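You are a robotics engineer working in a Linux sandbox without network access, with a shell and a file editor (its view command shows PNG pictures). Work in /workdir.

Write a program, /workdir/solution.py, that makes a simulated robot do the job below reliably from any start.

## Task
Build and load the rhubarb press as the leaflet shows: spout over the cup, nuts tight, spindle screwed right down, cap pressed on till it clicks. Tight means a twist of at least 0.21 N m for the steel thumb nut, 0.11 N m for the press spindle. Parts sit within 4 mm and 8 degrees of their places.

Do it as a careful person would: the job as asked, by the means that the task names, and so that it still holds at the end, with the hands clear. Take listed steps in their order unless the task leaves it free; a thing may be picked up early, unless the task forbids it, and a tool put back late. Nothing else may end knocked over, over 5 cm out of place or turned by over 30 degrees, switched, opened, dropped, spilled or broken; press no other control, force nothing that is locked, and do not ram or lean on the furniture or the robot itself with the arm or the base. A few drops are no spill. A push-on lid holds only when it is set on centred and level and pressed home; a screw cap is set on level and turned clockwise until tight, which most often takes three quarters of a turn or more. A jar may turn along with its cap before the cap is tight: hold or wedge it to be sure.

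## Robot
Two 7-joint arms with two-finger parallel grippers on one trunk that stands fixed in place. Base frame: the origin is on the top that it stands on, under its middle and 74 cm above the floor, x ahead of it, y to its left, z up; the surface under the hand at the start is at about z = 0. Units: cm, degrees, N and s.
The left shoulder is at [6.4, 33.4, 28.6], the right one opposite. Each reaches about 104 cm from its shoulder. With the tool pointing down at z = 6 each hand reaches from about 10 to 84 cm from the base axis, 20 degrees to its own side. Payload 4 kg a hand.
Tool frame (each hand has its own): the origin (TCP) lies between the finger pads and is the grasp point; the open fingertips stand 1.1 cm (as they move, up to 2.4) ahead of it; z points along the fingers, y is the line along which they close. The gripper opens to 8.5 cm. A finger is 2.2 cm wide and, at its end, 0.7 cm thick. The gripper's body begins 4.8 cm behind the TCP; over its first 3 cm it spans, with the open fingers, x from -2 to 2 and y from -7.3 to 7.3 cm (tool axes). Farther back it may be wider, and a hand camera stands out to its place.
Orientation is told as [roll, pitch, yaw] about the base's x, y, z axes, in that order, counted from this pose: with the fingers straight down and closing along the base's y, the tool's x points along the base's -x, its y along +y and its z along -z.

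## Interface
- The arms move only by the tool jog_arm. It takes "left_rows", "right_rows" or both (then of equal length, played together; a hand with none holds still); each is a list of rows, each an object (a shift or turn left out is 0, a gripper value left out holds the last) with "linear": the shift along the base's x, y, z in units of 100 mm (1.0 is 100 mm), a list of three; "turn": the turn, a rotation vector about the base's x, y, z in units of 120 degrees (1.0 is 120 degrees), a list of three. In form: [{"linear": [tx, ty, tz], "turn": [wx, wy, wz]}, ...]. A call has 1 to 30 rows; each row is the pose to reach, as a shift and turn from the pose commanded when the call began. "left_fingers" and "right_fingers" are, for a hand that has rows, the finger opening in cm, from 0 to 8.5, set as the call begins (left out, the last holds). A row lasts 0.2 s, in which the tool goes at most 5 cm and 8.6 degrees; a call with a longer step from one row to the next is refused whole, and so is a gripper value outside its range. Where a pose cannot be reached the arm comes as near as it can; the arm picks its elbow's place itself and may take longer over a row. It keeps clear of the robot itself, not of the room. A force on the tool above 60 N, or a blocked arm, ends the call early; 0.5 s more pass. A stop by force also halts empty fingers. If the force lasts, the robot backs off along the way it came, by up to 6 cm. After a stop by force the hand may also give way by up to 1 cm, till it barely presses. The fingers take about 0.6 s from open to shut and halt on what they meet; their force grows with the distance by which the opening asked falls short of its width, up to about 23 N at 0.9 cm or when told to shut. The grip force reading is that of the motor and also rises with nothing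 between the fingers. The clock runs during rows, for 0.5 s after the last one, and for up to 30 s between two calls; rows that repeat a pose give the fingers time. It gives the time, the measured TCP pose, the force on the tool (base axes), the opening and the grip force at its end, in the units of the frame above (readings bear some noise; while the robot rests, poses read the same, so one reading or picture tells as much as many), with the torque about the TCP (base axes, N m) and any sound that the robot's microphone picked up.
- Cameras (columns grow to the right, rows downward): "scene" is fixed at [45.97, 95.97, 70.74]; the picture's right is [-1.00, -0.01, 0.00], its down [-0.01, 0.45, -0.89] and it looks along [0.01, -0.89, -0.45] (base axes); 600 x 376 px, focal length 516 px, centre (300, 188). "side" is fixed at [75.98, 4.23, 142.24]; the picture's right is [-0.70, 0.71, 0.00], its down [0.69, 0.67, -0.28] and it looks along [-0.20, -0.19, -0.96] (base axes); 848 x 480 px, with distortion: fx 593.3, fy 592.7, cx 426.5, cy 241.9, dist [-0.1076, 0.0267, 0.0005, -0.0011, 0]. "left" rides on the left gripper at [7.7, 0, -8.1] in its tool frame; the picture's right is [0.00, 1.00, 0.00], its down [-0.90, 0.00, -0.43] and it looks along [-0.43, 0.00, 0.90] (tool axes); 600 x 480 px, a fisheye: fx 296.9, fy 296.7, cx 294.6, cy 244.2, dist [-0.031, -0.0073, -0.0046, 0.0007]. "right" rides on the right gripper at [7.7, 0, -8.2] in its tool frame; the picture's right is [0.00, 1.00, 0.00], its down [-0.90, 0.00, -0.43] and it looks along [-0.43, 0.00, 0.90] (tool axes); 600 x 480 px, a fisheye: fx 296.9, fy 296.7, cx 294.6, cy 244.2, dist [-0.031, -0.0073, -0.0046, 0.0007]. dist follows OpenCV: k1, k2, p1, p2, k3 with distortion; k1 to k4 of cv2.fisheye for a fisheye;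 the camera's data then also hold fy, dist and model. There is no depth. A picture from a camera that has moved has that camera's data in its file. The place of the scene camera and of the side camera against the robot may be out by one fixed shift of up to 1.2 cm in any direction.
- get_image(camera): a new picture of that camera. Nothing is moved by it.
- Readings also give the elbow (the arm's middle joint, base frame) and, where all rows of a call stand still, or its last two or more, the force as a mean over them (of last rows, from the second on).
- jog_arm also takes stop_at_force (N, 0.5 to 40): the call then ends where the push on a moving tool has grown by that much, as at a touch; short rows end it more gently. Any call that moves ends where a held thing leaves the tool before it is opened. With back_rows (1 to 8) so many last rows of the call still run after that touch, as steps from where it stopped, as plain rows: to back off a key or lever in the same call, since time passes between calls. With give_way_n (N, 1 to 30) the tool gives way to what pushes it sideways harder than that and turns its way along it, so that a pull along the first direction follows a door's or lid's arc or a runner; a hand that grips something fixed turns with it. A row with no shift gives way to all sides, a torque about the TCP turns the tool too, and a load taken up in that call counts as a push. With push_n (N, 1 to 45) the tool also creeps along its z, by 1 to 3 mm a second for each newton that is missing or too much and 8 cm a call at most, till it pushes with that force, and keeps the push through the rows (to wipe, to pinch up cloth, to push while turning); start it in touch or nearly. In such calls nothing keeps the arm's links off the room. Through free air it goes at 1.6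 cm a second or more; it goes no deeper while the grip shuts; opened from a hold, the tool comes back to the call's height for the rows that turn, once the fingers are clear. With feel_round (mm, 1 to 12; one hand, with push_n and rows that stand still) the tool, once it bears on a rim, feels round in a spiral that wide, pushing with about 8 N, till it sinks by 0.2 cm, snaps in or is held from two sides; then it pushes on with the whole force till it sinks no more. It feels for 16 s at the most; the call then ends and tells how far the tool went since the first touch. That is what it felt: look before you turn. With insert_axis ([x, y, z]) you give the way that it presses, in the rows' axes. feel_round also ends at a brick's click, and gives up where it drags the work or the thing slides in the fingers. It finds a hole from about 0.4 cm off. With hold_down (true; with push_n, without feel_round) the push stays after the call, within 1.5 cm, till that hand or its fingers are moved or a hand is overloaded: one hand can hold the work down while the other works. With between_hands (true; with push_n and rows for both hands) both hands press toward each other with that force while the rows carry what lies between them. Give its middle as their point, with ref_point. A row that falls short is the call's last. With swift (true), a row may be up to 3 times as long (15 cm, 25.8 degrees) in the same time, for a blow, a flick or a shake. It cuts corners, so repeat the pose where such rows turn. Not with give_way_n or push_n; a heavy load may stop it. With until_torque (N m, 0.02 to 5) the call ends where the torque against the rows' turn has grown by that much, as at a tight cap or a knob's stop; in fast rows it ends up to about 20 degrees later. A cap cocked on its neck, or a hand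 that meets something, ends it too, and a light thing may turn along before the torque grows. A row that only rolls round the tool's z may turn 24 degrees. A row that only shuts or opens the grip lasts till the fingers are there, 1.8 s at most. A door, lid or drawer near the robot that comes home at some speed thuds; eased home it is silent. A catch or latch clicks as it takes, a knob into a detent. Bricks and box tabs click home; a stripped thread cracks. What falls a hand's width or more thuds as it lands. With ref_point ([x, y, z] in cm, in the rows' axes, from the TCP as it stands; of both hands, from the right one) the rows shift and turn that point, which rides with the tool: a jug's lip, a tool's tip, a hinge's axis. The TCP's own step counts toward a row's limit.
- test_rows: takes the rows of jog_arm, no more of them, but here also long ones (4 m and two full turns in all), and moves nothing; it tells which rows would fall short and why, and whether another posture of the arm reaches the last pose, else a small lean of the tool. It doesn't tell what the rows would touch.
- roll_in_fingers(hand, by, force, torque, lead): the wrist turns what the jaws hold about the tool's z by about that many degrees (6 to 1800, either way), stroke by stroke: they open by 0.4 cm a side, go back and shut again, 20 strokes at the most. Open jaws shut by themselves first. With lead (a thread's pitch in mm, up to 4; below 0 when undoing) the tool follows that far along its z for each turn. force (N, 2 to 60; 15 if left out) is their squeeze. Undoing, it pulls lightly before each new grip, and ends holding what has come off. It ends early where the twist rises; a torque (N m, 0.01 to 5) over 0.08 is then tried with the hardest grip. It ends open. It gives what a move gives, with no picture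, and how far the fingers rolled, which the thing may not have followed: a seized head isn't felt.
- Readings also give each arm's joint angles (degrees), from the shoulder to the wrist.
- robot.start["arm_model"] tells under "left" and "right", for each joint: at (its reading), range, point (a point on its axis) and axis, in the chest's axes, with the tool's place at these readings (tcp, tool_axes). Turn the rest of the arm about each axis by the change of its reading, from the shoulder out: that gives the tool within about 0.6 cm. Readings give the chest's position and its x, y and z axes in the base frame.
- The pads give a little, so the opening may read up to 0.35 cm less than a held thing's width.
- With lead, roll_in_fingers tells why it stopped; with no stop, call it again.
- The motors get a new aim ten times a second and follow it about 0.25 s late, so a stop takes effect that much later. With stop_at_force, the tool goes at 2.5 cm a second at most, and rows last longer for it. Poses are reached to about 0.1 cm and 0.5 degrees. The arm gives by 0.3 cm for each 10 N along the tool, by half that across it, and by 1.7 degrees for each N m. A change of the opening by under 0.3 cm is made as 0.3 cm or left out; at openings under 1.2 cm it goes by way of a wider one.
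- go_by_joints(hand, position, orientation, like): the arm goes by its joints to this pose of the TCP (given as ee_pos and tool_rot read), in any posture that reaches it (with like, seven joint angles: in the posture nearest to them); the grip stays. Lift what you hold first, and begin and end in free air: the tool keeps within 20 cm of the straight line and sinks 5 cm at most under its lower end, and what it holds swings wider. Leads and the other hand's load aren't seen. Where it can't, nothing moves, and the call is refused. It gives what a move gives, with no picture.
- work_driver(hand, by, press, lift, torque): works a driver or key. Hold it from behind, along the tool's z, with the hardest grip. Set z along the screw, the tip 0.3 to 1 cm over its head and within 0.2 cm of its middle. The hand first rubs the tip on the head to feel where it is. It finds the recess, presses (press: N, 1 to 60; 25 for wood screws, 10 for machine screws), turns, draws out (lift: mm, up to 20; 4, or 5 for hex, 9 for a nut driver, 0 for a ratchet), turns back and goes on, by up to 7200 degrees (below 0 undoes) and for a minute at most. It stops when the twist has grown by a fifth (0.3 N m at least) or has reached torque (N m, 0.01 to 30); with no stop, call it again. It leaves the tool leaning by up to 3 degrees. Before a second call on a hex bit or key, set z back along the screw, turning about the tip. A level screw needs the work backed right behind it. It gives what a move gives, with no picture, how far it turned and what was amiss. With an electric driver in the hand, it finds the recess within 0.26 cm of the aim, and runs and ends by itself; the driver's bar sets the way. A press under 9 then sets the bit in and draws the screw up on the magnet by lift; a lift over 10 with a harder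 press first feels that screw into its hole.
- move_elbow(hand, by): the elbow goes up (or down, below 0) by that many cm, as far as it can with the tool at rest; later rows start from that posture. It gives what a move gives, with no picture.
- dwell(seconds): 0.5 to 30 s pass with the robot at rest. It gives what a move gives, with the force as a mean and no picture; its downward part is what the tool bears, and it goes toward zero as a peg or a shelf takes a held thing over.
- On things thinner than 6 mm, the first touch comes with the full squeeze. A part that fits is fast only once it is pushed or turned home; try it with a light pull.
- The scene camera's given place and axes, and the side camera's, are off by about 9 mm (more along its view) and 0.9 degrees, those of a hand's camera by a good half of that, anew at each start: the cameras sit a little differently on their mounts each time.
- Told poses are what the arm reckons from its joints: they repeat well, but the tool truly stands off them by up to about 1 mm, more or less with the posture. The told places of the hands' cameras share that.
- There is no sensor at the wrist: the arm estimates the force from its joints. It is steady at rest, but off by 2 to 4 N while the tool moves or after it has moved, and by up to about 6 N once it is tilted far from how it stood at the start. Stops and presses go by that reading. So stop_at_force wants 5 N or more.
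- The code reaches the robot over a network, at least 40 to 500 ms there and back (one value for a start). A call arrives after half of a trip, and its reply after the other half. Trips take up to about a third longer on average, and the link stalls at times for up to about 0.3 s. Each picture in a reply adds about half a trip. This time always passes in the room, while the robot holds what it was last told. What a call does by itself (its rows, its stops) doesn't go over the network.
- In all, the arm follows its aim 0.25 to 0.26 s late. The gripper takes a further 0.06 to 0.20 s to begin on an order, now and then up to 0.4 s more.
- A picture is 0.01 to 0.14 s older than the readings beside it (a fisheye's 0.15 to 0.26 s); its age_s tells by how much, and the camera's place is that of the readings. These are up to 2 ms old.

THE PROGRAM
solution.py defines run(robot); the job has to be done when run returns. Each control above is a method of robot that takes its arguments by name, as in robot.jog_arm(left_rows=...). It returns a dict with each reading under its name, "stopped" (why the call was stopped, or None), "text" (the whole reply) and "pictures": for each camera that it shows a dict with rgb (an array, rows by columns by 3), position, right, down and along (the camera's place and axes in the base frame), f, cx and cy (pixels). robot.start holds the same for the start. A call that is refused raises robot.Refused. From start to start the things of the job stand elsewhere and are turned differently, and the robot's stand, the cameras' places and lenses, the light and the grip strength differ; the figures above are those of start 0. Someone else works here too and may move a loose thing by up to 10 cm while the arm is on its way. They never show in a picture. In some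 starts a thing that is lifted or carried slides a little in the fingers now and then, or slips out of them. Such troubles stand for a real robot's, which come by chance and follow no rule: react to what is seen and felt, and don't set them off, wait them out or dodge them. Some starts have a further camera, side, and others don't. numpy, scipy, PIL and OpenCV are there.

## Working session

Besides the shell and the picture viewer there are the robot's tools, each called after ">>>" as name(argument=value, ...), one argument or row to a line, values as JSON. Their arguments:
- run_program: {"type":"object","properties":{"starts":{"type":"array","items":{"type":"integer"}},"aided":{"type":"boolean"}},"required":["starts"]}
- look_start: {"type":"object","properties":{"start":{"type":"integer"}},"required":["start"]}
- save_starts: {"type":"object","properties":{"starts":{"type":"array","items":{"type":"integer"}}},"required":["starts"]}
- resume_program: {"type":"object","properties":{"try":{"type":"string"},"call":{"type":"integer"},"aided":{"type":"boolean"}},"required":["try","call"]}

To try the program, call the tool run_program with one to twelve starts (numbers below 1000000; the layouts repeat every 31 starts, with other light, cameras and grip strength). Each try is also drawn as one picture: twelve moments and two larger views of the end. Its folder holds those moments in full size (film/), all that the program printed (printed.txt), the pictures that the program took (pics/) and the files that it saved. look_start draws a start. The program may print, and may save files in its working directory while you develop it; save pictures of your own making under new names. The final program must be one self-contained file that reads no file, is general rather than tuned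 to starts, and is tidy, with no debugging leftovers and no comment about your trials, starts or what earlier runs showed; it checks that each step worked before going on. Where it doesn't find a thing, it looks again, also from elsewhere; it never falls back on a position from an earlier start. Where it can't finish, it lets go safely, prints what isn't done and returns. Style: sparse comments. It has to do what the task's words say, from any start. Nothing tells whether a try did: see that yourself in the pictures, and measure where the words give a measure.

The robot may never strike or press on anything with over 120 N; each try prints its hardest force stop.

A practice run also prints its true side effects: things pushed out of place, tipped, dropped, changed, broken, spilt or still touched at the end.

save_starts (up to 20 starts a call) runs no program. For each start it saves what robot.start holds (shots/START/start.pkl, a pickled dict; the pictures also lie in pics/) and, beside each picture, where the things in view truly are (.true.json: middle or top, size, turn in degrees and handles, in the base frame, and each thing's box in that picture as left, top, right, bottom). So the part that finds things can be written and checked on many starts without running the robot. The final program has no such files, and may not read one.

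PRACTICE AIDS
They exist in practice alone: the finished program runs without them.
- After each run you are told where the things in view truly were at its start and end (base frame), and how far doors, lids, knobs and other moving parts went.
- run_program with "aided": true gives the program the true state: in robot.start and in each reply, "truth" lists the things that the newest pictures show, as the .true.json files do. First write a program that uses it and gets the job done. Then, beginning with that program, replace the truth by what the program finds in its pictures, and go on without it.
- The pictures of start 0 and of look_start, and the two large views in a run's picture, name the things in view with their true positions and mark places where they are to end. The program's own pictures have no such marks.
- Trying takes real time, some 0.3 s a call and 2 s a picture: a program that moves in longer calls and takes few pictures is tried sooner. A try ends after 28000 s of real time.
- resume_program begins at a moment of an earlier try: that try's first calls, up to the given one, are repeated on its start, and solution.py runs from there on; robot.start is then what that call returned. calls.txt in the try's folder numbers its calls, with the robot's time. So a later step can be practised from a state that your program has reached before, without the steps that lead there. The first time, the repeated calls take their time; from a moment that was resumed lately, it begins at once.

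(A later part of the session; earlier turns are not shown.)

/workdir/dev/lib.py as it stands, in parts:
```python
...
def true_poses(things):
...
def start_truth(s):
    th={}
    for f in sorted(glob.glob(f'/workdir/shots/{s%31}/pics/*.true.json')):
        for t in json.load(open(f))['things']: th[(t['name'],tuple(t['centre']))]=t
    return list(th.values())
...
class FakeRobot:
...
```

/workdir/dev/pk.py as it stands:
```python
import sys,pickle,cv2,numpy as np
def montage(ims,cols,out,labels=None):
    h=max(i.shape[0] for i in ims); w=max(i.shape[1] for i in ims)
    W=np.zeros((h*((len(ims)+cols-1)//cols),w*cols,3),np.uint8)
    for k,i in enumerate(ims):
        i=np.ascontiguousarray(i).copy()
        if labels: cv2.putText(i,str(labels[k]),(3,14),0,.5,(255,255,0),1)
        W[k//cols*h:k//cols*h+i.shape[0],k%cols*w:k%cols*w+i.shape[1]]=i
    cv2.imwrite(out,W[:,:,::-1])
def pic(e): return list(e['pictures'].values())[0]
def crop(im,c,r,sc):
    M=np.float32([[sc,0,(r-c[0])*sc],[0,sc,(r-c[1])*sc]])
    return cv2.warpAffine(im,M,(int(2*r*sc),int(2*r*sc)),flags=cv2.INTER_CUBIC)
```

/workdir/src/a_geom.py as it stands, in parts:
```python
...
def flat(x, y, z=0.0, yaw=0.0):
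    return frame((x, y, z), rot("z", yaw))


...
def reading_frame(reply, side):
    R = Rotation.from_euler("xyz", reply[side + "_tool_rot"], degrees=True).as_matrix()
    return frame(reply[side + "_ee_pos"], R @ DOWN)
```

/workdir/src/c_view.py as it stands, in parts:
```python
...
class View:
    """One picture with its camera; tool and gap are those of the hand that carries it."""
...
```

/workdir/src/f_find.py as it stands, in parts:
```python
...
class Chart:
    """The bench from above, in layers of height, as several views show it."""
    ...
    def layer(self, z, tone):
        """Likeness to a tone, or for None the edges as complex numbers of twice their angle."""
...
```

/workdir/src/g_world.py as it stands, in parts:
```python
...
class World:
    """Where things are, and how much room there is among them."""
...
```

```bash
cd /workdir && cat src/f_find.py src/g_world.py
```

```text
# ---------------------------------------------------------------- finding things

def ring(r, z, n=12):
    a = np.arange(n) * 2 * math.pi / n
    return np.c_[r * np.cos(a), r * np.sin(a), np.full(n, z)]


def spots(xs, ys, zs):
    return np.array(list(itertools.product(xs, ys, zs)), float)


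LYING = frame((0, 0, 0.57), rot("y", 77.4))
LYING[0, 3] = -4.7

# For each thing: the turns to try, and patches of its surface with their tones.
LOOKS = {
    "base": (range(0, 360, 4), [("red", np.vstack([ring(4, BED_Z, 6), spots([-8.5, 8.5], [-4, 4.5], [1]), spots([-2, 2], [-11.5], [1])]))]),
    "leaflet": (range(0, 360, 2), [("bench", spots([-19, -10, 0, 10, 19], [-1.5], [0])),
                                   ("thing", apply(LEAFLET_LEAN, spots([-20, -10, 0, 10, 20], [1.2, 5.6], [0]))),
                                   ("bench", spots([-22.5, 22.5], [0, 1], [0]))]),
    "cup": ([0], [("grey", ring(2.55, 3.6)), ("thing", ring(1.5, 3.6)), ("bench", ring(3.7, 3.6))]),
    "strainer": ([0], [("brass", ring(2.6, 2.5)), ("thing", ring(0.9, 2)), ("bench", ring(3.8, 2.5))]),
    "pan": (range(0, 360, 5), [("grey", np.vstack([ring(4.6, 2, 8), ring(1.5, 2, 3)])), ("bench", ring(6.5, 2)),
                               ("thing", spots([-0.5, 0.5], [-6.3, -7.0, -7.7], [1.5]))]),
    "basket": (range(0, 22, 3), [("pine", ring(4.0, 5.8, 16)), ("bench", ring(5.4, 5.8))]),
    "bag": (range(0, 90, 6), [("pink", np.vstack([ring(2.0, 1.5, 8), ring(0.8, 1.5, 3)])), ("bench", ring(3.9, 1.5))]),
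    "disc": ([0], [("pale", np.vstack([ring(2.4, 1, 8), ring(1.0, 1, 4)])), ("bench", ring(3.7, 1))]),
    "plate": ([0], [("walnut", ring(2.9, 1)), ("grey", ring(0.7, 2.8, 6)), ("bench", ring(4.4, 1))]),
    "beam": (range(0, 180, 2), [("red", spots([-9.3, -6, -2, 2, 6, 9.3], [-0.9, 0.9], [1.8])),
                                ("bench", np.vstack([spots([-8, 0, 8], [-2.7, 2.7], [1.8]), spots([-11, 11], [0], [1.8])]))]),
    "nut": ([0], [("grey", ring(0.95, 1.6, 8)), ("bench", ring(2.2, 1.6))]),
    "spindle": (range(0, 360, 6), [("brass", apply(LYING, spots([-1.0], [-0.6, 0, 0.6], [4.6, 5.0]))),
                                   ("thing", apply(LYING, spots([-0.3], [0], [0.7, 1.4, 2.1, 2.8, 6.3]))),
                                   ("bench", apply(LYING, spots([0], [-1.6, 1.6], [0.5, 2.0, 7.3])))]),
    "handle": (range(0, 180, 3), [("black", spots([-4.5, -2, 2, 4.5], [-0.5, 0.5], [1.3])),
                                  ("bench", np.vstack([spots([-4, 0, 4], [-2, 2], [1.3]), spots([-6.2, 6.2], [0], [1.3])]))]),
    "cap": ([0], [("red", ring(0.6, 1.5, 6)), ("bench", ring(1.9, 1.5))]),
    "holder": (range(0, 90, 5), [("walnut", spots([-1.7, 1.7], [-1.7, 1.7], [4.5])), ("bench", ring(4.0, 4.5))]),
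}


class Chart:
    """The bench from above, in layers of height, as several views show it."""

    def __init__(self, world, views, centre, half, step, skip=()):
        self.world, self.views, self.step, self.skip = world, views, step, skip
        axis = np.arange(-half, half, step)
        self.cells = np.dstack([*np.meshgrid(axis + centre[0], axis + centre[1]), np.zeros((len(axis),) * 2)])
        self.layers = {}

    def sights(self, z):
        """For each view, the pixels of a layer's cells and how much they tell."""
        if z not in self.layers:
            points, self.layers[z] = self.cells + UP * z, []
            for view in self.views:
                pixels = view.project(points)
                seen = view.inside(pixels)
                seen[seen] = ~self.world.hidden(view, points[seen], self.skip, grow=0.3)
                weight = seen * (view.pose[2, 3] - z) ** 2 * 2500 ** 2 / ((points - view.pose[:3, 3]) ** 2 @ np.ones(3)) ** 3
                self.layers[z].append((view, np.float32(pixels), np.float32(weight)))
        return self.layers[z]

    def layer(self, z, tone):
        """Likeness to a tone, or for None the edges as complex numbers of twice their angle."""
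        if (z, tone) not in self.layers:
            total, weights = (0.003 if tone else 0), 0.01
            for view, pixels, weight in self.sights(z):
                if tone:
                    value = likeness(view.sample(pixels, view.tones), tone)
                else:
                    image = view.sample(pixels, view.soft)
                    dx, dy = (cv2.Sobel(image, -1, *d) / (8 * view.level) for d in ((1, 0), (0, 1)))
                    xx, yy, xy = (cv2.GaussianBlur(v.sum(-1), (0, 0), 0.6) for v in (dx * dx, dy * dy, dx * dy))
                    value = (yy - xx - 2j * xy) / (xx + yy + 0.05 ** 2)
                total, weights = total + weight * value, weights + weight
            self.layers[z, tone] = (total / weights).ravel()
        return self.layers[z, tone]

    def gather(self, seeds, points, tone):
        offsets = np.round(points[:, :2] / self.step).astype(int) @ [1, len(self.cells)]
        return np.array([self.layer(round(2 * z) / 2, tone).take(seeds + offset, mode="clip") for offset, z in zip(offsets, points[:, 2])])

    def bench(self):
        """Cells that show bare bench, and cells within its outline."""
        bare = self.layer(0, "bench").reshape(self.cells.shape[:2]) > 0.5
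        labels = ndimage.label(ndimage.binary_opening(bare, iterations=3))[0]
        sizes = np.bincount(labels.ravel())[1:]
        top = np.zeros(bare.shape, np.uint8)
        if len(sizes):
            cv2.fillConvexPoly(top, cv2.convexHull(np.argwhere(labels == 1 + sizes.argmax())[:, ::-1]), 1)
        return bare & (top > 0), top > 0

    def search(self, kind, allowed=None, most=6):
        """The likeliest resting poses of a kind of thing, as (score, pose)."""
        turns, patches = LOOKS[kind]
        rest = LYING if kind == "spindle" else np.eye(4)
        edges = SHAPES[kind].edges_from(apply(inv(rest), UP * 200))
        points, ways = apply(rest, edges[:, :3]), edges[:, 3:] @ rest[:3, :3].T
        plain = (points[:, 2] < 6.2) & (np.abs(ways[:, 2]) < 0.92) & ((kind != "spindle") | (edges[:, 5] > 0.9))
        points, ways = points[plain], unit(ways[plain, :2]) @ [1, 1j]
        best, yaws = np.zeros(self.cells.shape[:2]), np.zeros(self.cells.shape[:2])
        for yaw in turns:
            R, seeds, score = rot("z", yaw).T, np.arange(best.size) if allowed is None else np.flatnonzero(allowed), 1.0
            for tone, patch in patches:
                share = self.gather(seeds, patch @ R, tone).mean(0)
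                score = score * (np.minimum(0.3 + share, 1) if tone == "bench" else share)
                seeds, score = seeds[score > 0.25], score[score > 0.25]
            if len(seeds):
                turned = np.conj(ways * np.exp(1j * math.radians(yaw)))[:, None] ** 2
                score = score * (self.gather(seeds, points @ R, None) * turned).real.mean(0)
                better = score > best.flat[seeds]
                best.flat[seeds[better]], yaws.flat[seeds[better]] = score[better], yaw
        peaks = np.flatnonzero((best > 0.03) & (best == ndimage.maximum_filter(best, int(3 / self.step))))
        peaks = peaks[np.argsort(-best.flat[peaks])][:most]
        return [(best.flat[i], flat(*self.cells.reshape(-1, 3)[i], yaws.flat[i]) @ rest) for i in peaks]


def fit_resting(world, name, pose, views, reaches=(4, 3, 2, 1.5)):
    """Pose of a thing that rests where it should, and how well the pictures bear it out."""
    def moved(x):
        return shifted(frame(pose[:3, 3], Rotation.from_rotvec(x[3:6]).as_matrix() @ pose[:3, :3]), x[:3])

    def lying(x):
        return moved(x) @ flat(0, 0, 4.1) @ twist([0, 0, 0, 0, x[6], 0]) @ flat(0, 0, -4.1)

    place = lying if lean_of(pose) > 45 else moved
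    turn = 0.1 if len(LOOKS[kind_of(name)][0]) > 1 else 0
    sights = [Sight(v, SHAPES[kind_of(name)], lambda x, v=v: inv(v.pose) @ place(x), functools.partial(world.hidden, skip=[name]))
              for v in views]
    fit = Fit(sights, [1, 1, 0, 0, 0, turn, 0.15 * (place is lying)], reaches)
    return place(fit.x), fit


def calibrate(world, views, camera, mount):
    """The hand camera's true seat, and the base's pose, from views of the base and of the fingers."""
    base, shape = world.poses["base"], SHAPES["base"]
    hidden = functools.partial(world.hidden, skip=["base"])
    sights = []
    for view in views:
        sight = Sight(view, shape, lambda x, v=view: inv(v.pose) @ base @ twist(x), hidden)
        sight.match(np.zeros(6), 1)
        if sight.share > 0.3:
            fit = Fit([sight], [1, 1, 0.6, 0.012, 0.012, 0.05], (10, 8, 6, 4, 3, 2, 1.5))
            sights += [sight] if fit.support > 0.5 else []
    if not sights:
        return None
    for i, sight in enumerate(sights):
        sight.where = lambda x, v=sight.view, i=i: inv(v.told @ mount @ twist(x[:6]) @ twist(x[12 + 6 * i:18 + 6 * i])) @ base @ twist(x[6:12])
    spread = [0.6] * 3 + [0.008] * 3 + [2, 2, 0, 0, 0, 0.1] + [0.05, 0.05, 0.1, 0.001, 0.001, 0.001] * len(sights)
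    x = Fit(sights, spread, (30, 10, 4, 2), matched=True).x
    still = copy.copy(views[-1])
    still.light = np.mean([v.light for v in views if v.gap == still.gap], 0)
    fingers = Sight(still, finger_shape(still.gap), lambda dx: inv(camera @ mount @ twist(x[:6] + dx)))
    starts = [[*d, 0, 0, 0] for d in itertools.product((-0.2, 0, 0.2), (-0.3, -0.15, 0, 0.15, 0.3), (-0.4, 0, 0.4))]
    tries = [Fit([fingers], [1, 1, 1, 0, 0, 0.01], (3, 2, 1.5), start) for start in starts]
    fingers.match(max(tries, key=lambda fit: fit.support).x, 1.5)
    fingers.where = lambda x: inv(camera @ mount @ twist(x[:6]))
    fit = Fit(sights + [fingers], spread, (10, 4, 2, 1.5), x, matched=True)
    return mount @ twist(fit.x[:6]), base @ twist(fit.x[6:12]), fit


ORDER = "leaflet beam pan basket disc plate strainer bag cup holder handle spindle nut cap".split()
LEAST = {"basket": 0.1, "spindle": 0.06, "handle": 0.12, "cap": 0.13, "holder": 0.1}


def footprint(name, pose):
    return cv2.convexHull(np.float32(apply(pose, SHAPES[kind_of(name)].cloud)[:, :2]))


def crowded(world, name, pose):
    """Whether the middle of a thing at this pose lies on another's ground."""
    middle = tuple(apply(pose, SHAPES[kind_of(name)].middle)[:2])
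    return any(cv2.pointPolygonTest(footprint(other, at), middle, True) > -0.3 for other, at in world.poses.items() if other != name)


def find(world, chart, name, allowed=None):
    """The best resting pose for a thing in a chart that no other thing takes, or None."""
    kind, found = kind_of(name), []
    if kind == "spindle" and "holder" in world.poses:
        upright = world.poses["holder"] @ flat(0, 0, 0.4)
        pose, fit = fit_resting(world, name, upright, chart.views, (3, 2, 1.5))
        if tone_share(world, chart.views, name, apply(upright, ring(1.1, 5.5)), "brass") > 0.4:
            return pose
    for score, pose in chart.search(kind, allowed):
        if score > LEAST.get(kind, 0.2) and not crowded(world, name, pose):
            pose, fit = fit_resting(world, name, pose, chart.views)
            if fit.support > 0.4 and score * fit.support > LEAST.get(kind, 0.2) and not (kind == "nut" and is_brass(world, chart.views, name, pose)):
                found.append((score * fit.support, pose))
    return max(found, key=lambda f: f[0])[1] if found else None


def tone_share(world, views, name, points, tone, also=()):
    """How much of what the views show of these points has that tone."""
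    shares = []
    for view in views:
        pixels = view.project(points)
        seen = view.inside(pixels) & ~world.hidden(view, points, [name], also)
        shares += list(likeness(view.sample(pixels, view.tones), tone)[seen])
    return sum(shares) / (len(shares) + 0.5)


def is_brass(world, views, name, pose):
    """A glare can make a brass nut look white, but not from every side."""
    return any(tone_share(world, [v], name, apply(pose, ring(r, 1.6)), "brass") > 0.2 for v in views for r in (0.9, 1.45))
# ---------------------------------------------------------------- the room and paths through it

TALLEST = 27.0


def kind_of(name):
    return name.rstrip("0123456789")


class World:
    """Where things are, and how much room there is among them."""

    def __init__(self):
        self.poses = {}
        self.fixtures = [Shape([tube(4.8, 0, 6), box(8.5, 3.8, 4, 14, x=-2.5), box(5, 2.3, 12, 100, x=-3)])]
        self.clutter = lambda points: points[..., 2] - TALLEST
        self.free = np.zeros((0, 4))

    def things(self, skip=()):
        return [(SHAPES[kind_of(name)], pose) for name, pose in self.poses.items() if name not in skip]

    def clearance(self, points, radii, skip=(), sunk=0.0, most=4.0):
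        """Least distance to anything, for each row of balls."""
        room = np.minimum(points[..., 2] + sunk, most + radii)
        room = np.minimum(room, self.clutter(points))
        for shape, pose in self.things(skip) + [(shape, np.eye(4)) for shape in self.fixtures]:
            near = np.linalg.norm(points - apply(pose, shape.middle), axis=-1) < shape.reach + most + radii
            if near.any():
                local = apply(inv(pose), points[near])
                room[near] = np.minimum(room[near], shape.distance(local))
        return (room - radii).min(-1)

    def hidden(self, view, points, skip=(), also=(), grow=0.08):
        """Which points the fingers or other things hide from a view."""
        eye, hidden = view.pose[:3, 3], np.zeros(len(points), bool)
        rays = unit(points - eye)
        fingers = [] if view.tool is None else [(finger_shape(view.gap), view.tool)]
        for shape, pose in [*self.things(skip), *fingers, *also]:
            toward = apply(pose, shape.middle) - eye
            near = toward @ toward - (rays @ toward) ** 2 < (shape.reach + 2 * grow) ** 2
            if near.any():
                back = inv(pose)
                hidden[near] |= shape.hides(apply(back, eye), apply(back, points[near] - 3 * grow * rays[near]), grow)
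        return hidden


def carry(poses, points):
    return np.einsum("nij,mj->nmi", poses[:, :3, :3], points) + poses[:, None, :3, 3]


def link_clearance(arm, world, q, balls):
    """Room between the arm's links and the things or its own hand."""
    tools, joints, _ = arm.chain(q)
    t = np.linspace(0, 1, 7)[None, :, None]
    upper, fore = (joints[:, i:i + 1] + t * (joints[:, i + 2:i + 3] - joints[:, i:i + 1]) for i in (1, 3))
    links = np.hstack([upper[:, 3:], fore])
    bulky = balls[balls[:, 3] > 0.8]
    own = np.linalg.norm(carry(tools, bulky[:, :3])[:, :, None] - upper[:, None, :5], axis=-1) - bulky[:, 3:] - 5.0
    return np.minimum(world.clearance(links, np.full(links.shape[1], 5.0)), own.min((1, 2)))


def plan_path(arm, world, balls, start, goal, margin=2.0):
    """Clear ways from one posture to another, as lists of postures, the cheapest first."""
    def room(q):
        return np.minimum(world.clearance(carry(arm.chain(q)[0], balls[:, :3]), balls[:, 3]), link_clearance(arm, world, q, balls))

    known = {}

    def clear(a, b):
        key = (a.tobytes(), b.tobytes())
        if key not in known:
            ends = arm.chain([a, b])[0]
            n = 3 + int(np.abs(a - b).max() / 6 + np.linalg.norm(ends[0, :3, 3] - ends[1, :3, 3]) / 1.5)
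            r = room(np.linspace(a, b, n))
            wanted = np.full(n, margin)
            for end, posture in ((0, start), (-1, goal)):
                if (a, b)[end] is posture:
                    wanted = np.minimum(wanted, r[end] - 0.1 + 0.4 * np.abs(np.linspace(0, 1, n) + end) * margin)
            known[key] = bool((r >= wanted).all())
        return known[key]

    def above(q):
        T = arm.chain(q)[0][0]
        w = T[:3, 3] - arm.wrist * T[:3, 2] - arm.shoulder
        inward = unit([w[0], w[1], 0]) * np.clip((50 - math.hypot(w[0], w[1])) / 30, -0.7, 0.7)
        lifts = [(dz, pull) for dz in (3, 7, 12, 18, 26) for pull in (0, 1)]
        goals = np.array([shifted(T, dz * (UP + pull * inward)) for dz, pull in lifts])
        found, ok = arm.refine(np.tile(q, (len(goals), 1)), goals, np.array([1, 1, 0, 1, 1, 1, 1.0]), 15)
        ok &= (arm.slack(found) > 0.3) & (np.abs(found - q).max(1) < 70)
        return [(0, q)] + [(dz + pull, f) for (dz, pull), f, good in zip(lifts, found, ok) if good]

    for (_, a), (_, b) in sorted(itertools.product(above(start), above(goal)), key=lambda ab: ab[0][0] + ab[1][0]):
        if (a is start or clear(start, a)) and (b is goal or clear(b, goal)) and clear(a, b):
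            yield [q for q in (a, b) if q is not start and q is not goal] + [goal]


def map_clutter(world, views):
    """Bounds the height of whatever else stands about, and notes where the bench is bare."""
    chart = Chart(world, views, world.poses["base"][:2, 3], 72, 0.75)
    top = chart.bench()[1]

    def sees_bench(points):
        seen, bare = np.zeros((2, len(points)), bool)
        for view in views:
            pixels = view.project(points)
            shown = view.inside(pixels) & ~world.hidden(view, points, grow=0.5)
            seen |= shown
            bare |= shown & (likeness(view.sample(pixels, view.tones), "bench") > 0.5)
        return seen, bare

    seen, bare = np.zeros((2, *top.shape), bool)
    seen[top], bare[top] = sees_bench(chart.cells[top])
    known = np.zeros(top.shape, np.uint8)
    for name, pose in world.poses.items():
        cv2.fillConvexPoly(known, np.int32(np.round((footprint(name, pose) - chart.cells[0, 0, :2]) / chart.step)), 1)
    known = ndimage.binary_dilation(known, iterations=2)
    for shape in world.fixtures:
        known |= shape.distance(chart.cells.reshape(-1, 3) + 5 * UP).reshape(top.shape) < 4
    other = ndimage.binary_opening(ndimage.binary_erosion(top, iterations=2) & seen & ~bare & ~known, np.ones((2, 2)))
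    heights = np.interp(ndimage.distance_transform_edt(~top) * chart.step, [8, 9, 30, 31], [0, 6, 6, TALLEST])
    for z in np.arange(0.5, TALLEST, 1.5):
        heights[other] = z + 1.5
        if other.any():
            other[other] = ~sees_bench(chart.cells[other] + UP * (z + 1.5))[1]
    levels = np.arange(0, 36, chart.step)
    gaps = np.float32(ndimage.distance_transform_edt(heights[..., None] <= levels) * chart.step - 0.6)

    def clutter(points):
        index = (points - chart.cells[0, 0]) / chart.step
        return ndimage.map_coordinates(gaps, [index[..., 1], index[..., 0], index[..., 2]], order=1, mode="nearest")

    world.clutter = clutter
    room = ndimage.distance_transform_edt(top & (heights == 0) & (bare | known)) * chart.step
    world.free = np.dstack([chart.cells, room])[::4, ::4].reshape(-1, 4)
    return heights
```

```bash
cd /workdir && cat src/h_hand.py src/i_plan.py dev/lib.py dev/build.sh dev/ex_survey.py
```

```text
# ---------------------------------------------------------------- one arm at work

class Trouble(Exception):
    """A step did not go as it should."""


class Hand:
    """One arm with its gripper, its camera and what it holds."""

    def __init__(self, robot, side, world):
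        self.robot, self.side, self.world = robot, side, world
        self.arm = Arm(robot.start, side)
        self.reply = robot.start
        self.aim = self.pose
        self.camera = inv(self.pose) @ View(robot.start["pictures"][side]).told
        self.mount = np.eye(4)
        self.load, self.seat = None, None
        world.fixtures.append(Shape([tube(5.0, 0, 33, 0.0, *self.arm.shoulder[:2])]))

    def reading(self, name):
        return np.array(self.reply[f"{self.side}_{name}"])

    pose = property(lambda self: reading_frame(self.reply, self.side))
    joints = property(lambda self: self.reading("joint angles"))
    gap = property(lambda self: float(self.reading("finger_gap")))
    force = property(lambda self: self.reading("contact_force"))

    def order(self, control, **arguments):
        self.reply = getattr(self.robot, control)(**arguments)
        return self.reply["stopped"]

    def jog(self, poses, fingers=None, **options):
        rows = [{"linear": list((T[:3, 3] - self.aim[:3, 3]) / 10), "turn": list(turn_between(self.aim, T) / 120)} for T in poses]
        if fingers is not None:
            options[self.side + "_fingers"] = float(np.clip(fingers, 0, 8.5))
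        stopped = self.order("jog_arm", **{self.side + "_rows": rows}, **options)
        strayed = np.linalg.norm(self.pose[:3, 3] - poses[-1][:3, 3]) > 0.5
        self.aim = self.pose if stopped or strayed or "push_n" in options or "give_way_n" in options else poses[-1]
        return stopped

    def slide(self, goal, step=2.5, **options):
        """Goes straight to a pose; tells why it stopped short, if it did."""
        start = self.aim
        n = max(1, math.ceil(max(np.linalg.norm(goal[:3, 3] - start[:3, 3]) / step, np.linalg.norm(turn_between(start, goal)) / 6)))
        poses = [between(start, goal, (i + 1) / n) for i in range(n)]
        for first in range(0, n, 30):
            stopped = self.jog(poses[first:first + 30], **options)
            if stopped:
                return stopped
        return None

    def fingers(self, gap):
        self.jog([self.aim] * 3, gap)

    def swing(self, q, goal=None):
        """Goes by the joints to a posture, in pieces that keep the tool near their chords."""
        way = np.linspace(self.joints, q, 25)
        poses = self.arm.chain(way)[0]
        if goal is not None:
            poses[-1] = goal
        done = 0
        while done < 24:
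            for end in range(24, done, -1):
                p = poses[done:end + 1, :3, 3]
                bow = np.linalg.norm(p - np.linspace(p[0], p[-1], len(p)), axis=1).max()
                if bow < 14 and p[:, 2].min() > min(p[0, 2], p[-1, 2]) - 3:
                    break
            angles = Rotation.from_matrix(poses[end, :3, :3] @ DOWN).as_euler("xyz", degrees=True)
            stopped = self.order("go_by_joints", hand=self.side, position=list(poses[end, :3, 3]), orientation=list(angles), like=list(way[end]))
            self.aim, done = self.pose if stopped else poses[end], end
            if stopped:
                raise Trouble("stopped on the way: " + stopped)

    def balls(self, gap=None):
        balls = hand_balls(self.gap if gap is None else gap)
        if self.load is None:
            return balls
        cloud = apply(self.seat, SHAPES[kind_of(self.load)].cloud)
        return np.vstack([balls, np.c_[cloud, np.zeros(len(cloud))]])

    def travel(self, q, goal=None):
        """Takes a clear way to a posture; tells whether there was one."""
        for refusals in range(3):
            path = next(itertools.islice(plan_path(self.arm, self.world, self.balls(), self.joints, q), refusals * 3, None), None)
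            if path is None:
                break
            try:
                for via in path:
                    self.swing(via, goal if via is q else None)
                return True
            except self.robot.Refused as refusal:
                note("refused", refusal, self.joints, via)
        return False

    def shift(self, goal):
        """A short move that ends more exactly than a jog does."""
        try:
            self.swing(self.arm.refine([self.joints], goal[None])[0][0], goal)
        except self.robot.Refused:
            self.slide(goal)

    def postures(self, poses, balls):
        """A posture for each pose, and what it costs; the cost is infinite where there is none."""
        q, cost = np.zeros((len(poses), 7)), np.full(len(poses), np.inf)
        for swivel in (0, 30, -30):
            left = np.flatnonzero(np.isinf(cost))
            if len(left):
                q[left], slack = self.arm.solve(poses[left], swivel)
                good = (slack > 0.6) & (link_clearance(self.arm, self.world, q[left], balls) > 1.5)
                cost[left[good]] = abs(swivel) / 2 + 20 * np.maximum(1.2 - slack[good], 0)
        return q, cost

    def visit(self, poses, costs=0.0):
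        """Goes to the handiest of these poses that it can; gives its index, or None."""
        poses, balls = np.array(poses), self.balls()
        q, cost = self.postures(poses, balls)
        cost += costs + 0.2 * np.abs(q - self.joints).max(1)
        cost[self.world.clearance(carry(poses, balls[:, :3]), balls[:, 3]) < 1.5] = np.inf
        for i in np.argsort(cost)[:5]:
            if np.isfinite(cost[i]) and self.travel(q[i], poses[i]):
                return i
        return None

    def looking(self, at, yaw, pitch, distance):
        T = tool_frame((0, 0, 0), yaw, pitch)
        eye = T @ self.camera @ self.mount
        return shifted(T, at - distance * eye[:3, 2] - eye[:3, 3])

    def look(self):
        picture = self.robot.get_image(camera=self.side)["pictures"][self.side]
        return View(picture, self.mount, self.pose, round(self.gap, 2))

    def park(self):
        """Folds the arm up over its own shoulder."""
        self.slide(raised(self.aim, 8))
        q = self.joints
        self.swing(np.array([q[0], -8, 0, 40, 0, 110, q[6]]))
        joints = [*self.arm.chain(self.joints)[1][0, 1::2], self.pose[:3, 3]]
        points = np.vstack([np.linspace(a, b, 5) for a, b in zip(joints, joints[1:])])
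        self.world.fixtures.append(Shape([Solid(frame(p), (6, 6, 6), 0.0) for p in points]))
# ---------------------------------------------------------------- choosing grips

ROUND = range(0, 360, 15)
PITCHES = (0, 15, -15, 30, -30, 45, -45, 60)
HOVER = 7.0

# For each thing: turns that leave it the same; the grip's radius from its axis, its height and
# the least height of the fingertips; its width there, and the opening to come in with.
HOLDS = {
    "cup": (ROUND, 0, 2.3, 1.0, 5.4, 7.2),
    "strainer": (ROUND, 0, 2.25, 1.2, 5.7, 7.4),
    "pan": ([0], 5.35, 1.4, 0.5, 0.3, 2.4),
    "basket": (np.arange(16) * 22.5, 4.02, 4.9, 3.7, 0.65, 2.6),
    "bag": (range(0, 360, 90), 0, 1.0, 0.3, 5.4, 7.4),
    "disc": (ROUND, 0, 0.55, 0.17, 5.8, 7.4),
    "plate": (ROUND, 0, 2.0, 1.25, 2.8, 4.4),
    "beam": ([0, 180], 0, 1.0, 0.25, 3.4, 5.0),
    "nut": (ROUND, 0, 0.9, 0.25, 2.9, 4.5),
    "spindle": (ROUND, 0, 4.8, 4.3, 3.0, 4.5),
    "handle": ([0, 180], 0, 0.7, 0.17, 2.2, 3.8),
    "cap": (ROUND, 0, 0.9, 0.25, 2.2, 3.8),
}


def grips_for(kind, lying=False):
    """Tool poses in a thing's frame, and their pitches."""
    _, radius, height, lowest, width, _ = HOLDS[kind]
    if lying:
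        grips = [(tool_frame((0, 0, height), yaw, pitch) @ flat(0, 0, 0.8 - tip_lead(width)), pitch)
                 for yaw, sign in ((0, 1), (180, -1)) for pitch in sign * np.arange(24, 100, 6)]
    else:
        grips = []
        for pitch in PITCHES:
            sine, cosine = abs(math.sin(math.radians(pitch))), math.cos(math.radians(pitch))
            depth = min((height - lowest - 0.8 * sine) / cosine, 1.6)
            if depth > 0.1:
                for around in range(-135, 136, 15) if kind == "pan" else [90] if kind == "basket" else [0]:
                    for yaw in (0, 180) if radius else [0]:
                        tool = flat(0, 0, 0, around) @ tool_frame((0, radius, height), yaw, pitch) @ flat(0, 0, depth - tip_lead(width))
                        grips.append((tool, pitch))
    return np.array([tool for tool, _ in grips]), np.abs([pitch for _, pitch in grips])


def rate_grips(hand, name, poses, grips, rise, gap):
    """For each pose of a thing and each grip: the posture with the hand raised over it, and a cost."""
    world, kind = hand.world, kind_of(name)
    tools = (poses[:, None] @ grips[None]).reshape(-1, 4, 4)
    balls = np.vstack([hand_balls(gap), hand_balls(HOLDS[kind][4])])
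    body = balls[balls[:, 3] > 0.5]
    own = np.array([(SHAPES[kind].distance(apply(grip, body[:, :3])) - body[:, 3]).min() for grip in grips])
    points = carry(tools, balls[:, :3])
    room = np.where(((points[..., 2] - balls[:, 3]).min(1) > 0.05) & np.tile(own > 0.2, len(poses)), 2.0, -1.0)
    for dz in np.linspace(0, rise, 5):
        left = room > 0.1
        room[left] = np.minimum(room[left], world.clearance(points[left] + UP * dz, balls[:, 3], [name], sunk=9, most=2))
    q, cost = np.zeros((len(tools), 7)), np.full(len(tools), np.inf)
    left = np.flatnonzero(room > 0.1)
    if len(left):
        low, price = hand.postures(tools[left], balls)
        lifted = tools[left]
        lifted[:, 2, 3] += rise
        q[left], reached = hand.arm.refine(low, lifted)
        cost[left] = np.where(reached & (hand.arm.slack(q[left]) > 0.4), price + 60 * np.maximum(1 - room[left], 0) ** 2, np.inf)
    return q.reshape(len(poses), len(grips), 7), cost.reshape(len(poses), len(grips))


def turned(pose, turns):
    return np.array([pose @ flat(0, 0, 0, turn) for turn in turns])
import sys,pickle,time,glob,json
sys.path.insert(0,'/workdir/dev')
from pk import *
for _f in sorted(glob.glob('/workdir/src/[a-x]_*.py')): exec(compile(open(_f).read(),_f,'exec'))
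np.set_printoptions(precision=2,suppress=True,linewidth=170)

KIND={'press base':'base','juice cup':'cup','juice strainer':'strainer','juice pan':'pan','press basket':'basket','rhubarb pulp bag':'bag','drain disc':'disc','press plate':'plate','press beam':'beam','press handle':'handle','steel thumb nut':'nut','press spindle':'spindle','spindle cap':'cap','rhubarb press leaflet':'leaflet'}
def true_poses(things):
    out={}
    for t in things:
        k=KIND.get(t['name'])
        if k is None: continue
        c=np.array(t['centre']); R=rot('z',t['yaw'])
        if k=='base': T=frame(c+R@[0,3.5,-9.2],R)
        elif k=='pan': T=frame(c+R@[0,1.35,-1.1],R)
        elif k=='leaflet': T=frame(c+R@[0,-9.65,-13.3],R)
        elif k=='spindle':
            T=frame(c,R); T=T@flat(0,0,-3.85) if t['tilt']<20 else T
        else: T=frame(c-[0,0,t['size'][2]/2],R)
        if k in('bag','nut'): k+='2' if k+'1' in out else '1'
        out[k]=T
    return out
def start_truth(s):
    th={}
    for f in sorted(glob.glob(f'/workdir/shots/{s%31}/pics/*.true.json')):
        for t in json.load(open(f))['things']: th[(t['name'],tuple(t['centre']))]=t
    return list(th.values())
def draw_fit(fit,size=400,maxn=8,out=None,pad=10):
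    ims=[]
    for s in fit.sights[:maxn]:
        if len(s.points)<3: continue
        px=s.pixels(fit.x); c=(px.min(0)+px.max(0))/2; rr=(px.max(0)-px.min(0)).max()/2+pad; sc=size/2/rr
        im=crop((255*(s.view.rgb/255)**.7).astype(np.uint8),c,rr,sc); im=cv2.resize(im,(size,size))
        for q,m,k in zip((px-c+rr)*sc,s.misses(fit.x),s.contrast):
            cv2.circle(im,(int(round(q[0])),int(round(q[1]))),1,(0,255,255) if abs(m)<.7 and k>.02 else (255,255,0) if k>.02 else (255,0,255),-1)
        ims.append(im)
    if out: montage(ims,min(len(ims),1600//size),out)
    return ims
def survey(s,run=None):
    f=sorted(glob.glob(f'/workdir/runs/*_start{s}/survey.pkl'))[-1]
    L=pickle.load(open(f,'rb'))
    return [View(e['pic'],tool=e['tool'],gap=round(e['gap'],2)) for e in L],L
def gam(rgb): return (255*np.clip(rgb/255,0,1)**.7).astype(np.uint8)
def vec(T): return np.r_[T[:3,3],Rotation.from_matrix(T[:3,:3]).as_rotvec(degrees=True)]
def calibrated(s):
    V,L=survey(s); P=true_poses(start_truth(s)); W=World()
    st=pickle.load(open(f'/workdir/shots/{s%31}/start.pkl','rb')); side=L[0]['side']; cam=inv(reading_frame(st,side))@View(st['pictures'][side]).told
    W.poses['base']=Chart(W,V[:1],P['base'][:2,3],22,.4).search('base')[0][1]
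    M,W.poses['base'],f=calibrate(W,V,cam,np.eye(4))
    for v in V: v.pose=v.told@M
    return V,W,P
def note(*a): print(*a)
class FakeRobot:
    def __init__(s,k): s.start=pickle.load(open(f'/workdir/shots/{k%31}/start.pkl','rb'))
#!/bin/bash
cd /workdir; cat src/[a-x]_*.py dev/z_dev.py $1 > solution.py; python3 -m py_compile solution.py
import pickle
def run(robot):
    np.set_printoptions(suppress=True,linewidth=200,precision=2)
    W=World(); W.clutter=lambda p:p[...,2]-27
    b=[t for t in robot.start['truth'] if t['name']=='press base'][0]
    B=frame(np.array(b['centre'])+rot('z',b['yaw'])@[0,3.5,-9.2],rot('z',b['yaw']))
    H=sorted((Hand(robot,s,W) for s in('left','right')),key=lambda h:np.linalg.norm(h.arm.shoulder[:2]-B[:2,3]))
    H[1].park(); h=H[0]; h.reply=H[1].reply
    log=[]
    def snap():
        p=robot.get_image(camera=h.side); log.append(dict(pic=p['pictures'][h.side],tool=h.pose,aim=h.aim,gap=h.gap,truth=p['truth'],side=h.side,q=h.joints)); return View(log[-1]['pic'],tool=h.pose,gap=round(h.gap,2))
    views=[]; used=[]
    for k in range(3):
        c=[(y,p) for y in range(0,360,15) for p in(25,10) if all(abs(wrap(y-u))>=90 for u in used)]
        P=[h.looking(B[:3,3],y,p,43) for y,p in c]
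        for q,i,e in h.options(P):
            if h.travel(q,P[i]): used.append(c[i][0]); views.append(snap()); break
        else: print('no calib view')
    g=np.arange(-60,61,2.); X,Y=np.meshgrid(g,g); cells=np.c_[X.ravel(),Y.ravel(),0*X.ravel()]+B[:3,3]*[1,1,0]
    rad=np.linalg.norm(cells[:,:2]-B[:2,3],axis=1)
    def chroma(v):
        px=v.project(cells); c=np.log(v.sample(px,cv2.GaussianBlur(v.rgb,(0,0),1))[:,]+3); return c[:,[0,2]]-c[:,1:2],v.inside(px)&~W.hidden(v,cells)
    for k in range(4):
        table=np.zeros(len(cells),bool); cov=np.zeros(len(cells))
        for v in views:
            ab,ok=chroma(v); ring=ok&(rad>12)&(rad<28); a0=np.median(ab[ring&(ab[:,0]<np.percentile(ab[ring,0],50))],0) if v in views[:3] else a0
            table|=ok&(np.abs(ab-a0)<[.08,.12]).all(1)
            cov=np.maximum(cov,ok*(np.linalg.norm(cells[:,:2]-v.pose[:2,3],axis=1)<22))
        want=table&(cov==0)&(rad<55)
        gain=cv2.filter2D((want*(1.3-rad/60)).reshape(X.shape).astype(np.float32),-1,cv2.getStructuringElement(cv2.MORPH_ELLIPSE,(19,19)).astype(np.float32),borderType=cv2.BORDER_CONSTANT).ravel()*table
        for j in np.argsort(-gain)[:60:4]:
            c=[(y,p) for y in range(0,360,15) for p in(25,10)]
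            P=[h.looking(cells[j],y,p,42) for y,p in c]
            o=h.options(P)
            if o and h.travel(o[0][0],P[o[0][1]]): views.append(snap()); break
        else: print('no view')
    pickle.dump(log,open('survey.pkl','wb'))
```

View /workdir/start0/pics/000_scene.png

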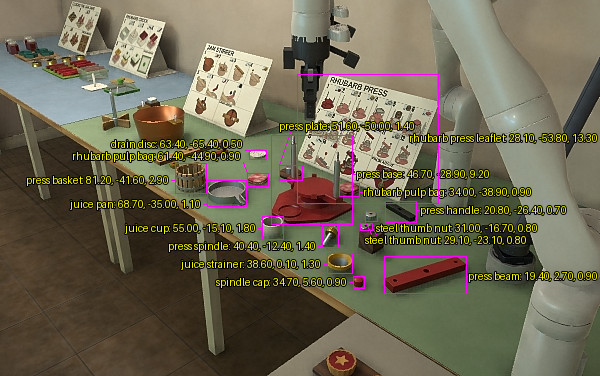

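View /workdir/start0/pics/000_side.png

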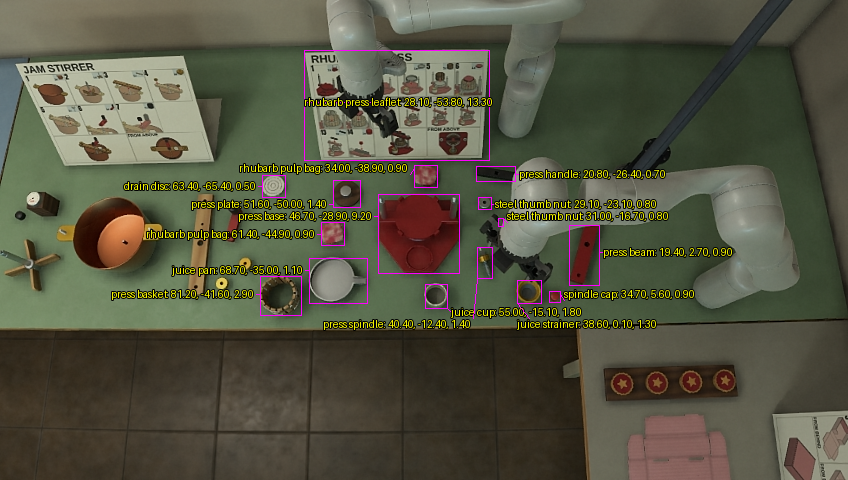

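```bash
cd /workdir && cat dev/pk.py && ls runs runs/010_start24 runs/010_start24/* | head -70 && python3 -c "
import json;d=json.load(open('shots/0/pics/000_scene.true.json'));
for t in d['things']: print(t)
print({k:v for k,v in d.items() if k!='things'})"
```

```text
import sys,pickle,cv2,numpy as np
def montage(ims,cols,out,labels=None):
    h=max(i.shape[0] for i in ims); w=max(i.shape[1] for i in ims)
    W=np.zeros((h*((len(ims)+cols-1)//cols),w*cols,3),np.uint8)
    for k,i in enumerate(ims):
        i=np.ascontiguousarray(i).copy()
        if labels: cv2.putText(i,str(labels[k]),(3,14),0,.5,(255,255,0),1)
        W[k//cols*h:k//cols*h+i.shape[0],k%cols*w:k%cols*w+i.shape[1]]=i
    cv2.imwrite(out,W[:,:,::-1])
def pic(e): return list(e['pictures'].values())[0]
def crop(im,c,r,sc):
    M=np.float32([[sc,0,(r-c[0])*sc],[0,sc,(r-c[1])*sc]])
    return cv2.warpAffine(im,M,(int(2*r*sc),int(2*r*sc)),flags=cv2.INTER_CUBIC)
runs:
003_start0
004_start3
005_start0
006_start0
007_start0
008_start0
009_start0
009_start24
009_start4
010_start0
010_start11
010_start12
010_start14
010_start15
010_start19
010_start29
010_start3
010_start4
010_start7
010_start9
{'name': 'press base', 'centre': [46.7, -28.9, 9.2], 'size': [20.0, 19.0, 18.4], 'yaw': 135.0, 'tilt': 0, 'foot_top_z': [0.0, 18.4], 'box': [271, 135, 352, 224]}
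{'name': 'juice cup', 'centre': [55.0, -15.1, 1.8], 'size': [5.4, 5.4, 3.6], 'yaw': 80.0, 'tilt': 0, 'foot_top_z': [0.0, 3.6], 'box': [262, 216, 283, 239]}
{'name': 'juice strainer', 'centre': [38.6, 0.1, 1.3], 'size': [5.7, 5.7, 2.6], 'yaw': 140.0, 'tilt': 0, 'foot_top_z': [0.0, 2.7], 'box': [327, 253, 352, 273]}
{'name': 'juice pan', 'centre': [68.7, -35.0, 1.1], 'size': [11.0, 13.7, 2.2], 'yaw': -137.0, 'tilt': 0, 'foot_top_z': [0.0, 2.2], 'box': [207, 180, 246, 206]}
{'name': 'press basket', 'centre': [81.2, -41.6, 2.9], 'size': [8.8, 8.8, 5.8], 'yaw': 146.0, 'tilt': 0, 'foot_top_z': [0.0, 5.8], 'box': [175, 163, 206, 193]}
{'name': 'rhubarb pulp bag', 'centre': [61.4, -44.9, 0.9], 'size': [5.4, 5.4, 1.8], 'yaw': 146.0, 'tilt': 0, 'foot_top_z': [0.0, 1.8], 'box': [247, 173, 268, 186]}
{'name': 'drain disc', 'centre': [63.4, -65.4, 0.5], 'size': [5.8, 5.8, 0.9], 'yaw': 34.0, 'tilt': 0, 'foot_top_z': [0.0, 0.9], 'box': [249, 150, 266, 159]}
{'name': 'rhubarb pulp bag', 'centre': [34.0, -38.9, 0.9], 'size': [5.4, 5.4, 1.8], 'yaw': 35.0, 'tilt': 0, 'foot_top_z': [0.0, 1.8], 'box': [339, 183, 359, 196]}
{'name': 'press plate', 'centre': [51.6, -50.0, 1.4], 'size': [7.1, 7.1, 2.8], 'yaw': -123.0, 'tilt': 0, 'foot_top_z': [0.0, 2.8], 'box': [279, 165, 302, 180]}
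{'name': 'press beam', 'centre': [19.4, 2.7, 0.9], 'size': [19.8, 3.4, 1.8], 'yaw': 26.0, 'tilt': 0, 'foot_top_z': [0.0, 1.8], 'box': [384, 256, 466, 293]}
{'name': 'press handle', 'centre': [20.8, -26.4, 0.7], 'size': [10.4, 2.2, 1.3], 'yaw': -55.0, 'tilt': 0, 'foot_top_z': [0.0, 1.3], 'box': [385, 201, 416, 222]}
{'name': 'steel thumb nut', 'centre': [31.0, -16.7, 0.8], 'size': [3.0, 3.0, 1.6], 'yaw': -29.0, 'tilt': 0, 'foot_top_z': [0.0, 1.6], 'box': [360, 223, 372, 230]}
{'name': 'steel thumb nut', 'centre': [29.1, -23.1, 0.8], 'size': [3.0, 3.0, 1.6], 'yaw': -8.0, 'tilt': 0, 'foot_top_z': [0.0, 1.6], 'box': [365, 211, 377, 221]}
{'name': 'press spindle', 'centre': [40.4, -12.4, 1.4], 'size': [3.0, 3.0, 7.7], 'yaw': 99.0, 'tilt': 77, 'foot_top_z': [-1.2, 3.9], 'box': [322, 225, 338, 247]}
{'name': 'spindle cap', 'centre': [34.7, 5.6, 0.9], 'size': [2.2, 2.2, 1.7], 'yaw': 128.0, 'tilt': 0, 'foot_top_z': [0.0, 1.7], 'box': [353, 276, 364, 288]}
{'name': 'rhubarb press leaflet', 'centre': [28.1, -53.8, 13.3], 'size': [42.0, 19.3, 26.5], 'yaw': 135.0, 'tilt': 0, 'foot_top_z': [0.0, 26.5], 'box': [297, 74, 438, 203]}
{'time_s': 0.0}ls: cannot access 'runs/010_start24': No such file or directory
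ls: cannot access 'runs/010_start24/*': No such file or directory
```

```bash
cd /workdir && cat >> src/f_find.py <<'EOF'


def red_places(world, views):
    """Places where the base may stand, the likeliest first: broad red patches with bench around."""
    chart = Chart(world, views, (45, 0), 80, 1.0)
    red, bench = (chart.layer(z, tone).reshape(chart.cells.shape[:2]) for z, tone in ((3, "red"), (0, "bench")))
    score = ndimage.gaussian_filter(red, 5) * ndimage.gaussian_filter(bench, 14)
    peaks = np.flatnonzero((score > 0.01) & (score == ndimage.maximum_filter(score, 25)))
    return [chart.cells.reshape(-1, 3)[i] for i in peaks[np.argsort(-score.flat[peaks])]]
EOF
cat > /tmp/t.py <<'EOF'
exec(open('/workdir/dev/lib.py').read())
for s in range(31):
    st=FakeRobot(s).start; P=true_poses(start_truth(s)); W=World()
    out=[]
    for cams in (['scene'],['scene','left','right'],list(st['pictures'])):
        V=[View(st['pictures'][c],tool=reading_frame(st,c) if c in('left','right') else None,gap=8.5) for c in cams]
        pl=red_places(W,V); out.append([round(float(np.linalg.norm(p[:2]-P['base'][:2,3]))) for p in pl[:3]])
    print(s,P['base'][:2,3],out)
EOF
python3 /tmp/t.py
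```

```text
0 [ 44.23 -31.37] [[3, 41, 78], [2, 42, 63], [2, 41, 120]]
1 [ 51.63 -38.17] [[8, 54, 41], [1, 44, 54], [1, 42, 90]]
2 [ 53.51 -37.96] [[8, 74, 33], [1, 36, 57], [2, 35, 90]]
3 [ 58.63 -31.17] [[48, 9, 69], [4, 51, 76], [3, 44, 78]]
4 [45.27 44.53] [[4, 62, 48], [3, 44, 83], [3, 43, 93]]
5 [ 51.63 -38.17] [[13, 43, 65], [1, 46, 45], [1, 44, 90]]
6 [ 42.78 -30.73] [[12, 48, 66], [2, 47, 66], [2, 47, 81]]
7 [ 44.87 -35.39] [[2, 39, 69], [2, 39, 67], [2, 38, 84]]
8 [ 46.01 -31.46] [[11, 40, 60], [1, 39, 62], [1, 39, 92]]
9 [ 56.9 -27.4] [[4, 41, 56], [5, 44, 66], [5, 44, 95]]
10 [ 51.63 -38.17] [[6, 79, 48], [2, 44, 79], [2, 44, 87]]
11 [ 48.05 -23.44] [[38, 3, 76], [4, 39, 65], [4, 41, 87]]
12 [ 29.5 -53.5] [[7, 48, 68], [5, 48, 71], [2, 48, 79]]
13 [ 51.63 -38.17] [[7, 62, 57], [1, 54, 62], [1, 87, 47]]
14 [43.6  48.64] [[6, 58, 64], [3, 45, 66], [3, 45, 86]]
15 [ 35.97 -60.66] [[2, 41, 64], [5, 39, 96], [5, 39, 97]]
16 [ 51.56 -37.3 ] [[7, 60, 39], [3, 43, 61], [3, 43, 52]]
17 [ 54.32 -34.37] [[4, 53, 40], [3, 38, 50], [3, 39, 105]]
18 [ 49.35 -36.26] [[9, 58, 30], [2, 37, 58], [2, 38, 92]]
19 [ 47.96 -24.77] [[10, 69, 59], [5, 35, 59], [5, 36, 84]]
20 [ 51.63 -38.17] [[6, 36, 60], [1, 35, 65], [1, 35, 84]]
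21 [ 48.96 -39.37] [[5, 31, 58], [1, 32, 63], [1, 32, 84]]
22 [ 49.77 -37.52] [[8, 38, 56], [1, 38, 56], [2, 39, 102]]
23 [ 30.01 -62.34] [[8, 34, 63], [1, 42, 96], [1, 42, 89]]
24 [ 22.62 -45.7 ] [[1, 45, 67], [3, 49, 89], [3, 49, 96]]
25 [ 47.96 -22.49] [[7, 64, 31], [5, 35, 59], [4, 36, 101]]
26 [ 51.63 -38.17] [[9, 47, 61], [2, 42, 45], [2, 42, 72]]
27 [ 48.86 -34.5 ] [[8, 88, 34], [2, 33, 88], [2, 31, 86]]
28 [ 41.87 -30.88] [[8, 36, 62], [2, 35, 58], [2, 36, 91]]
29 [ 47.44 -41.9 ] [[7, 36, 65], [3, 36, 71], [3, 36, 86]]
30 [ 60.04 -30.89] [[11, 45, 64], [1, 43, 68], [1, 43, 72]]
```

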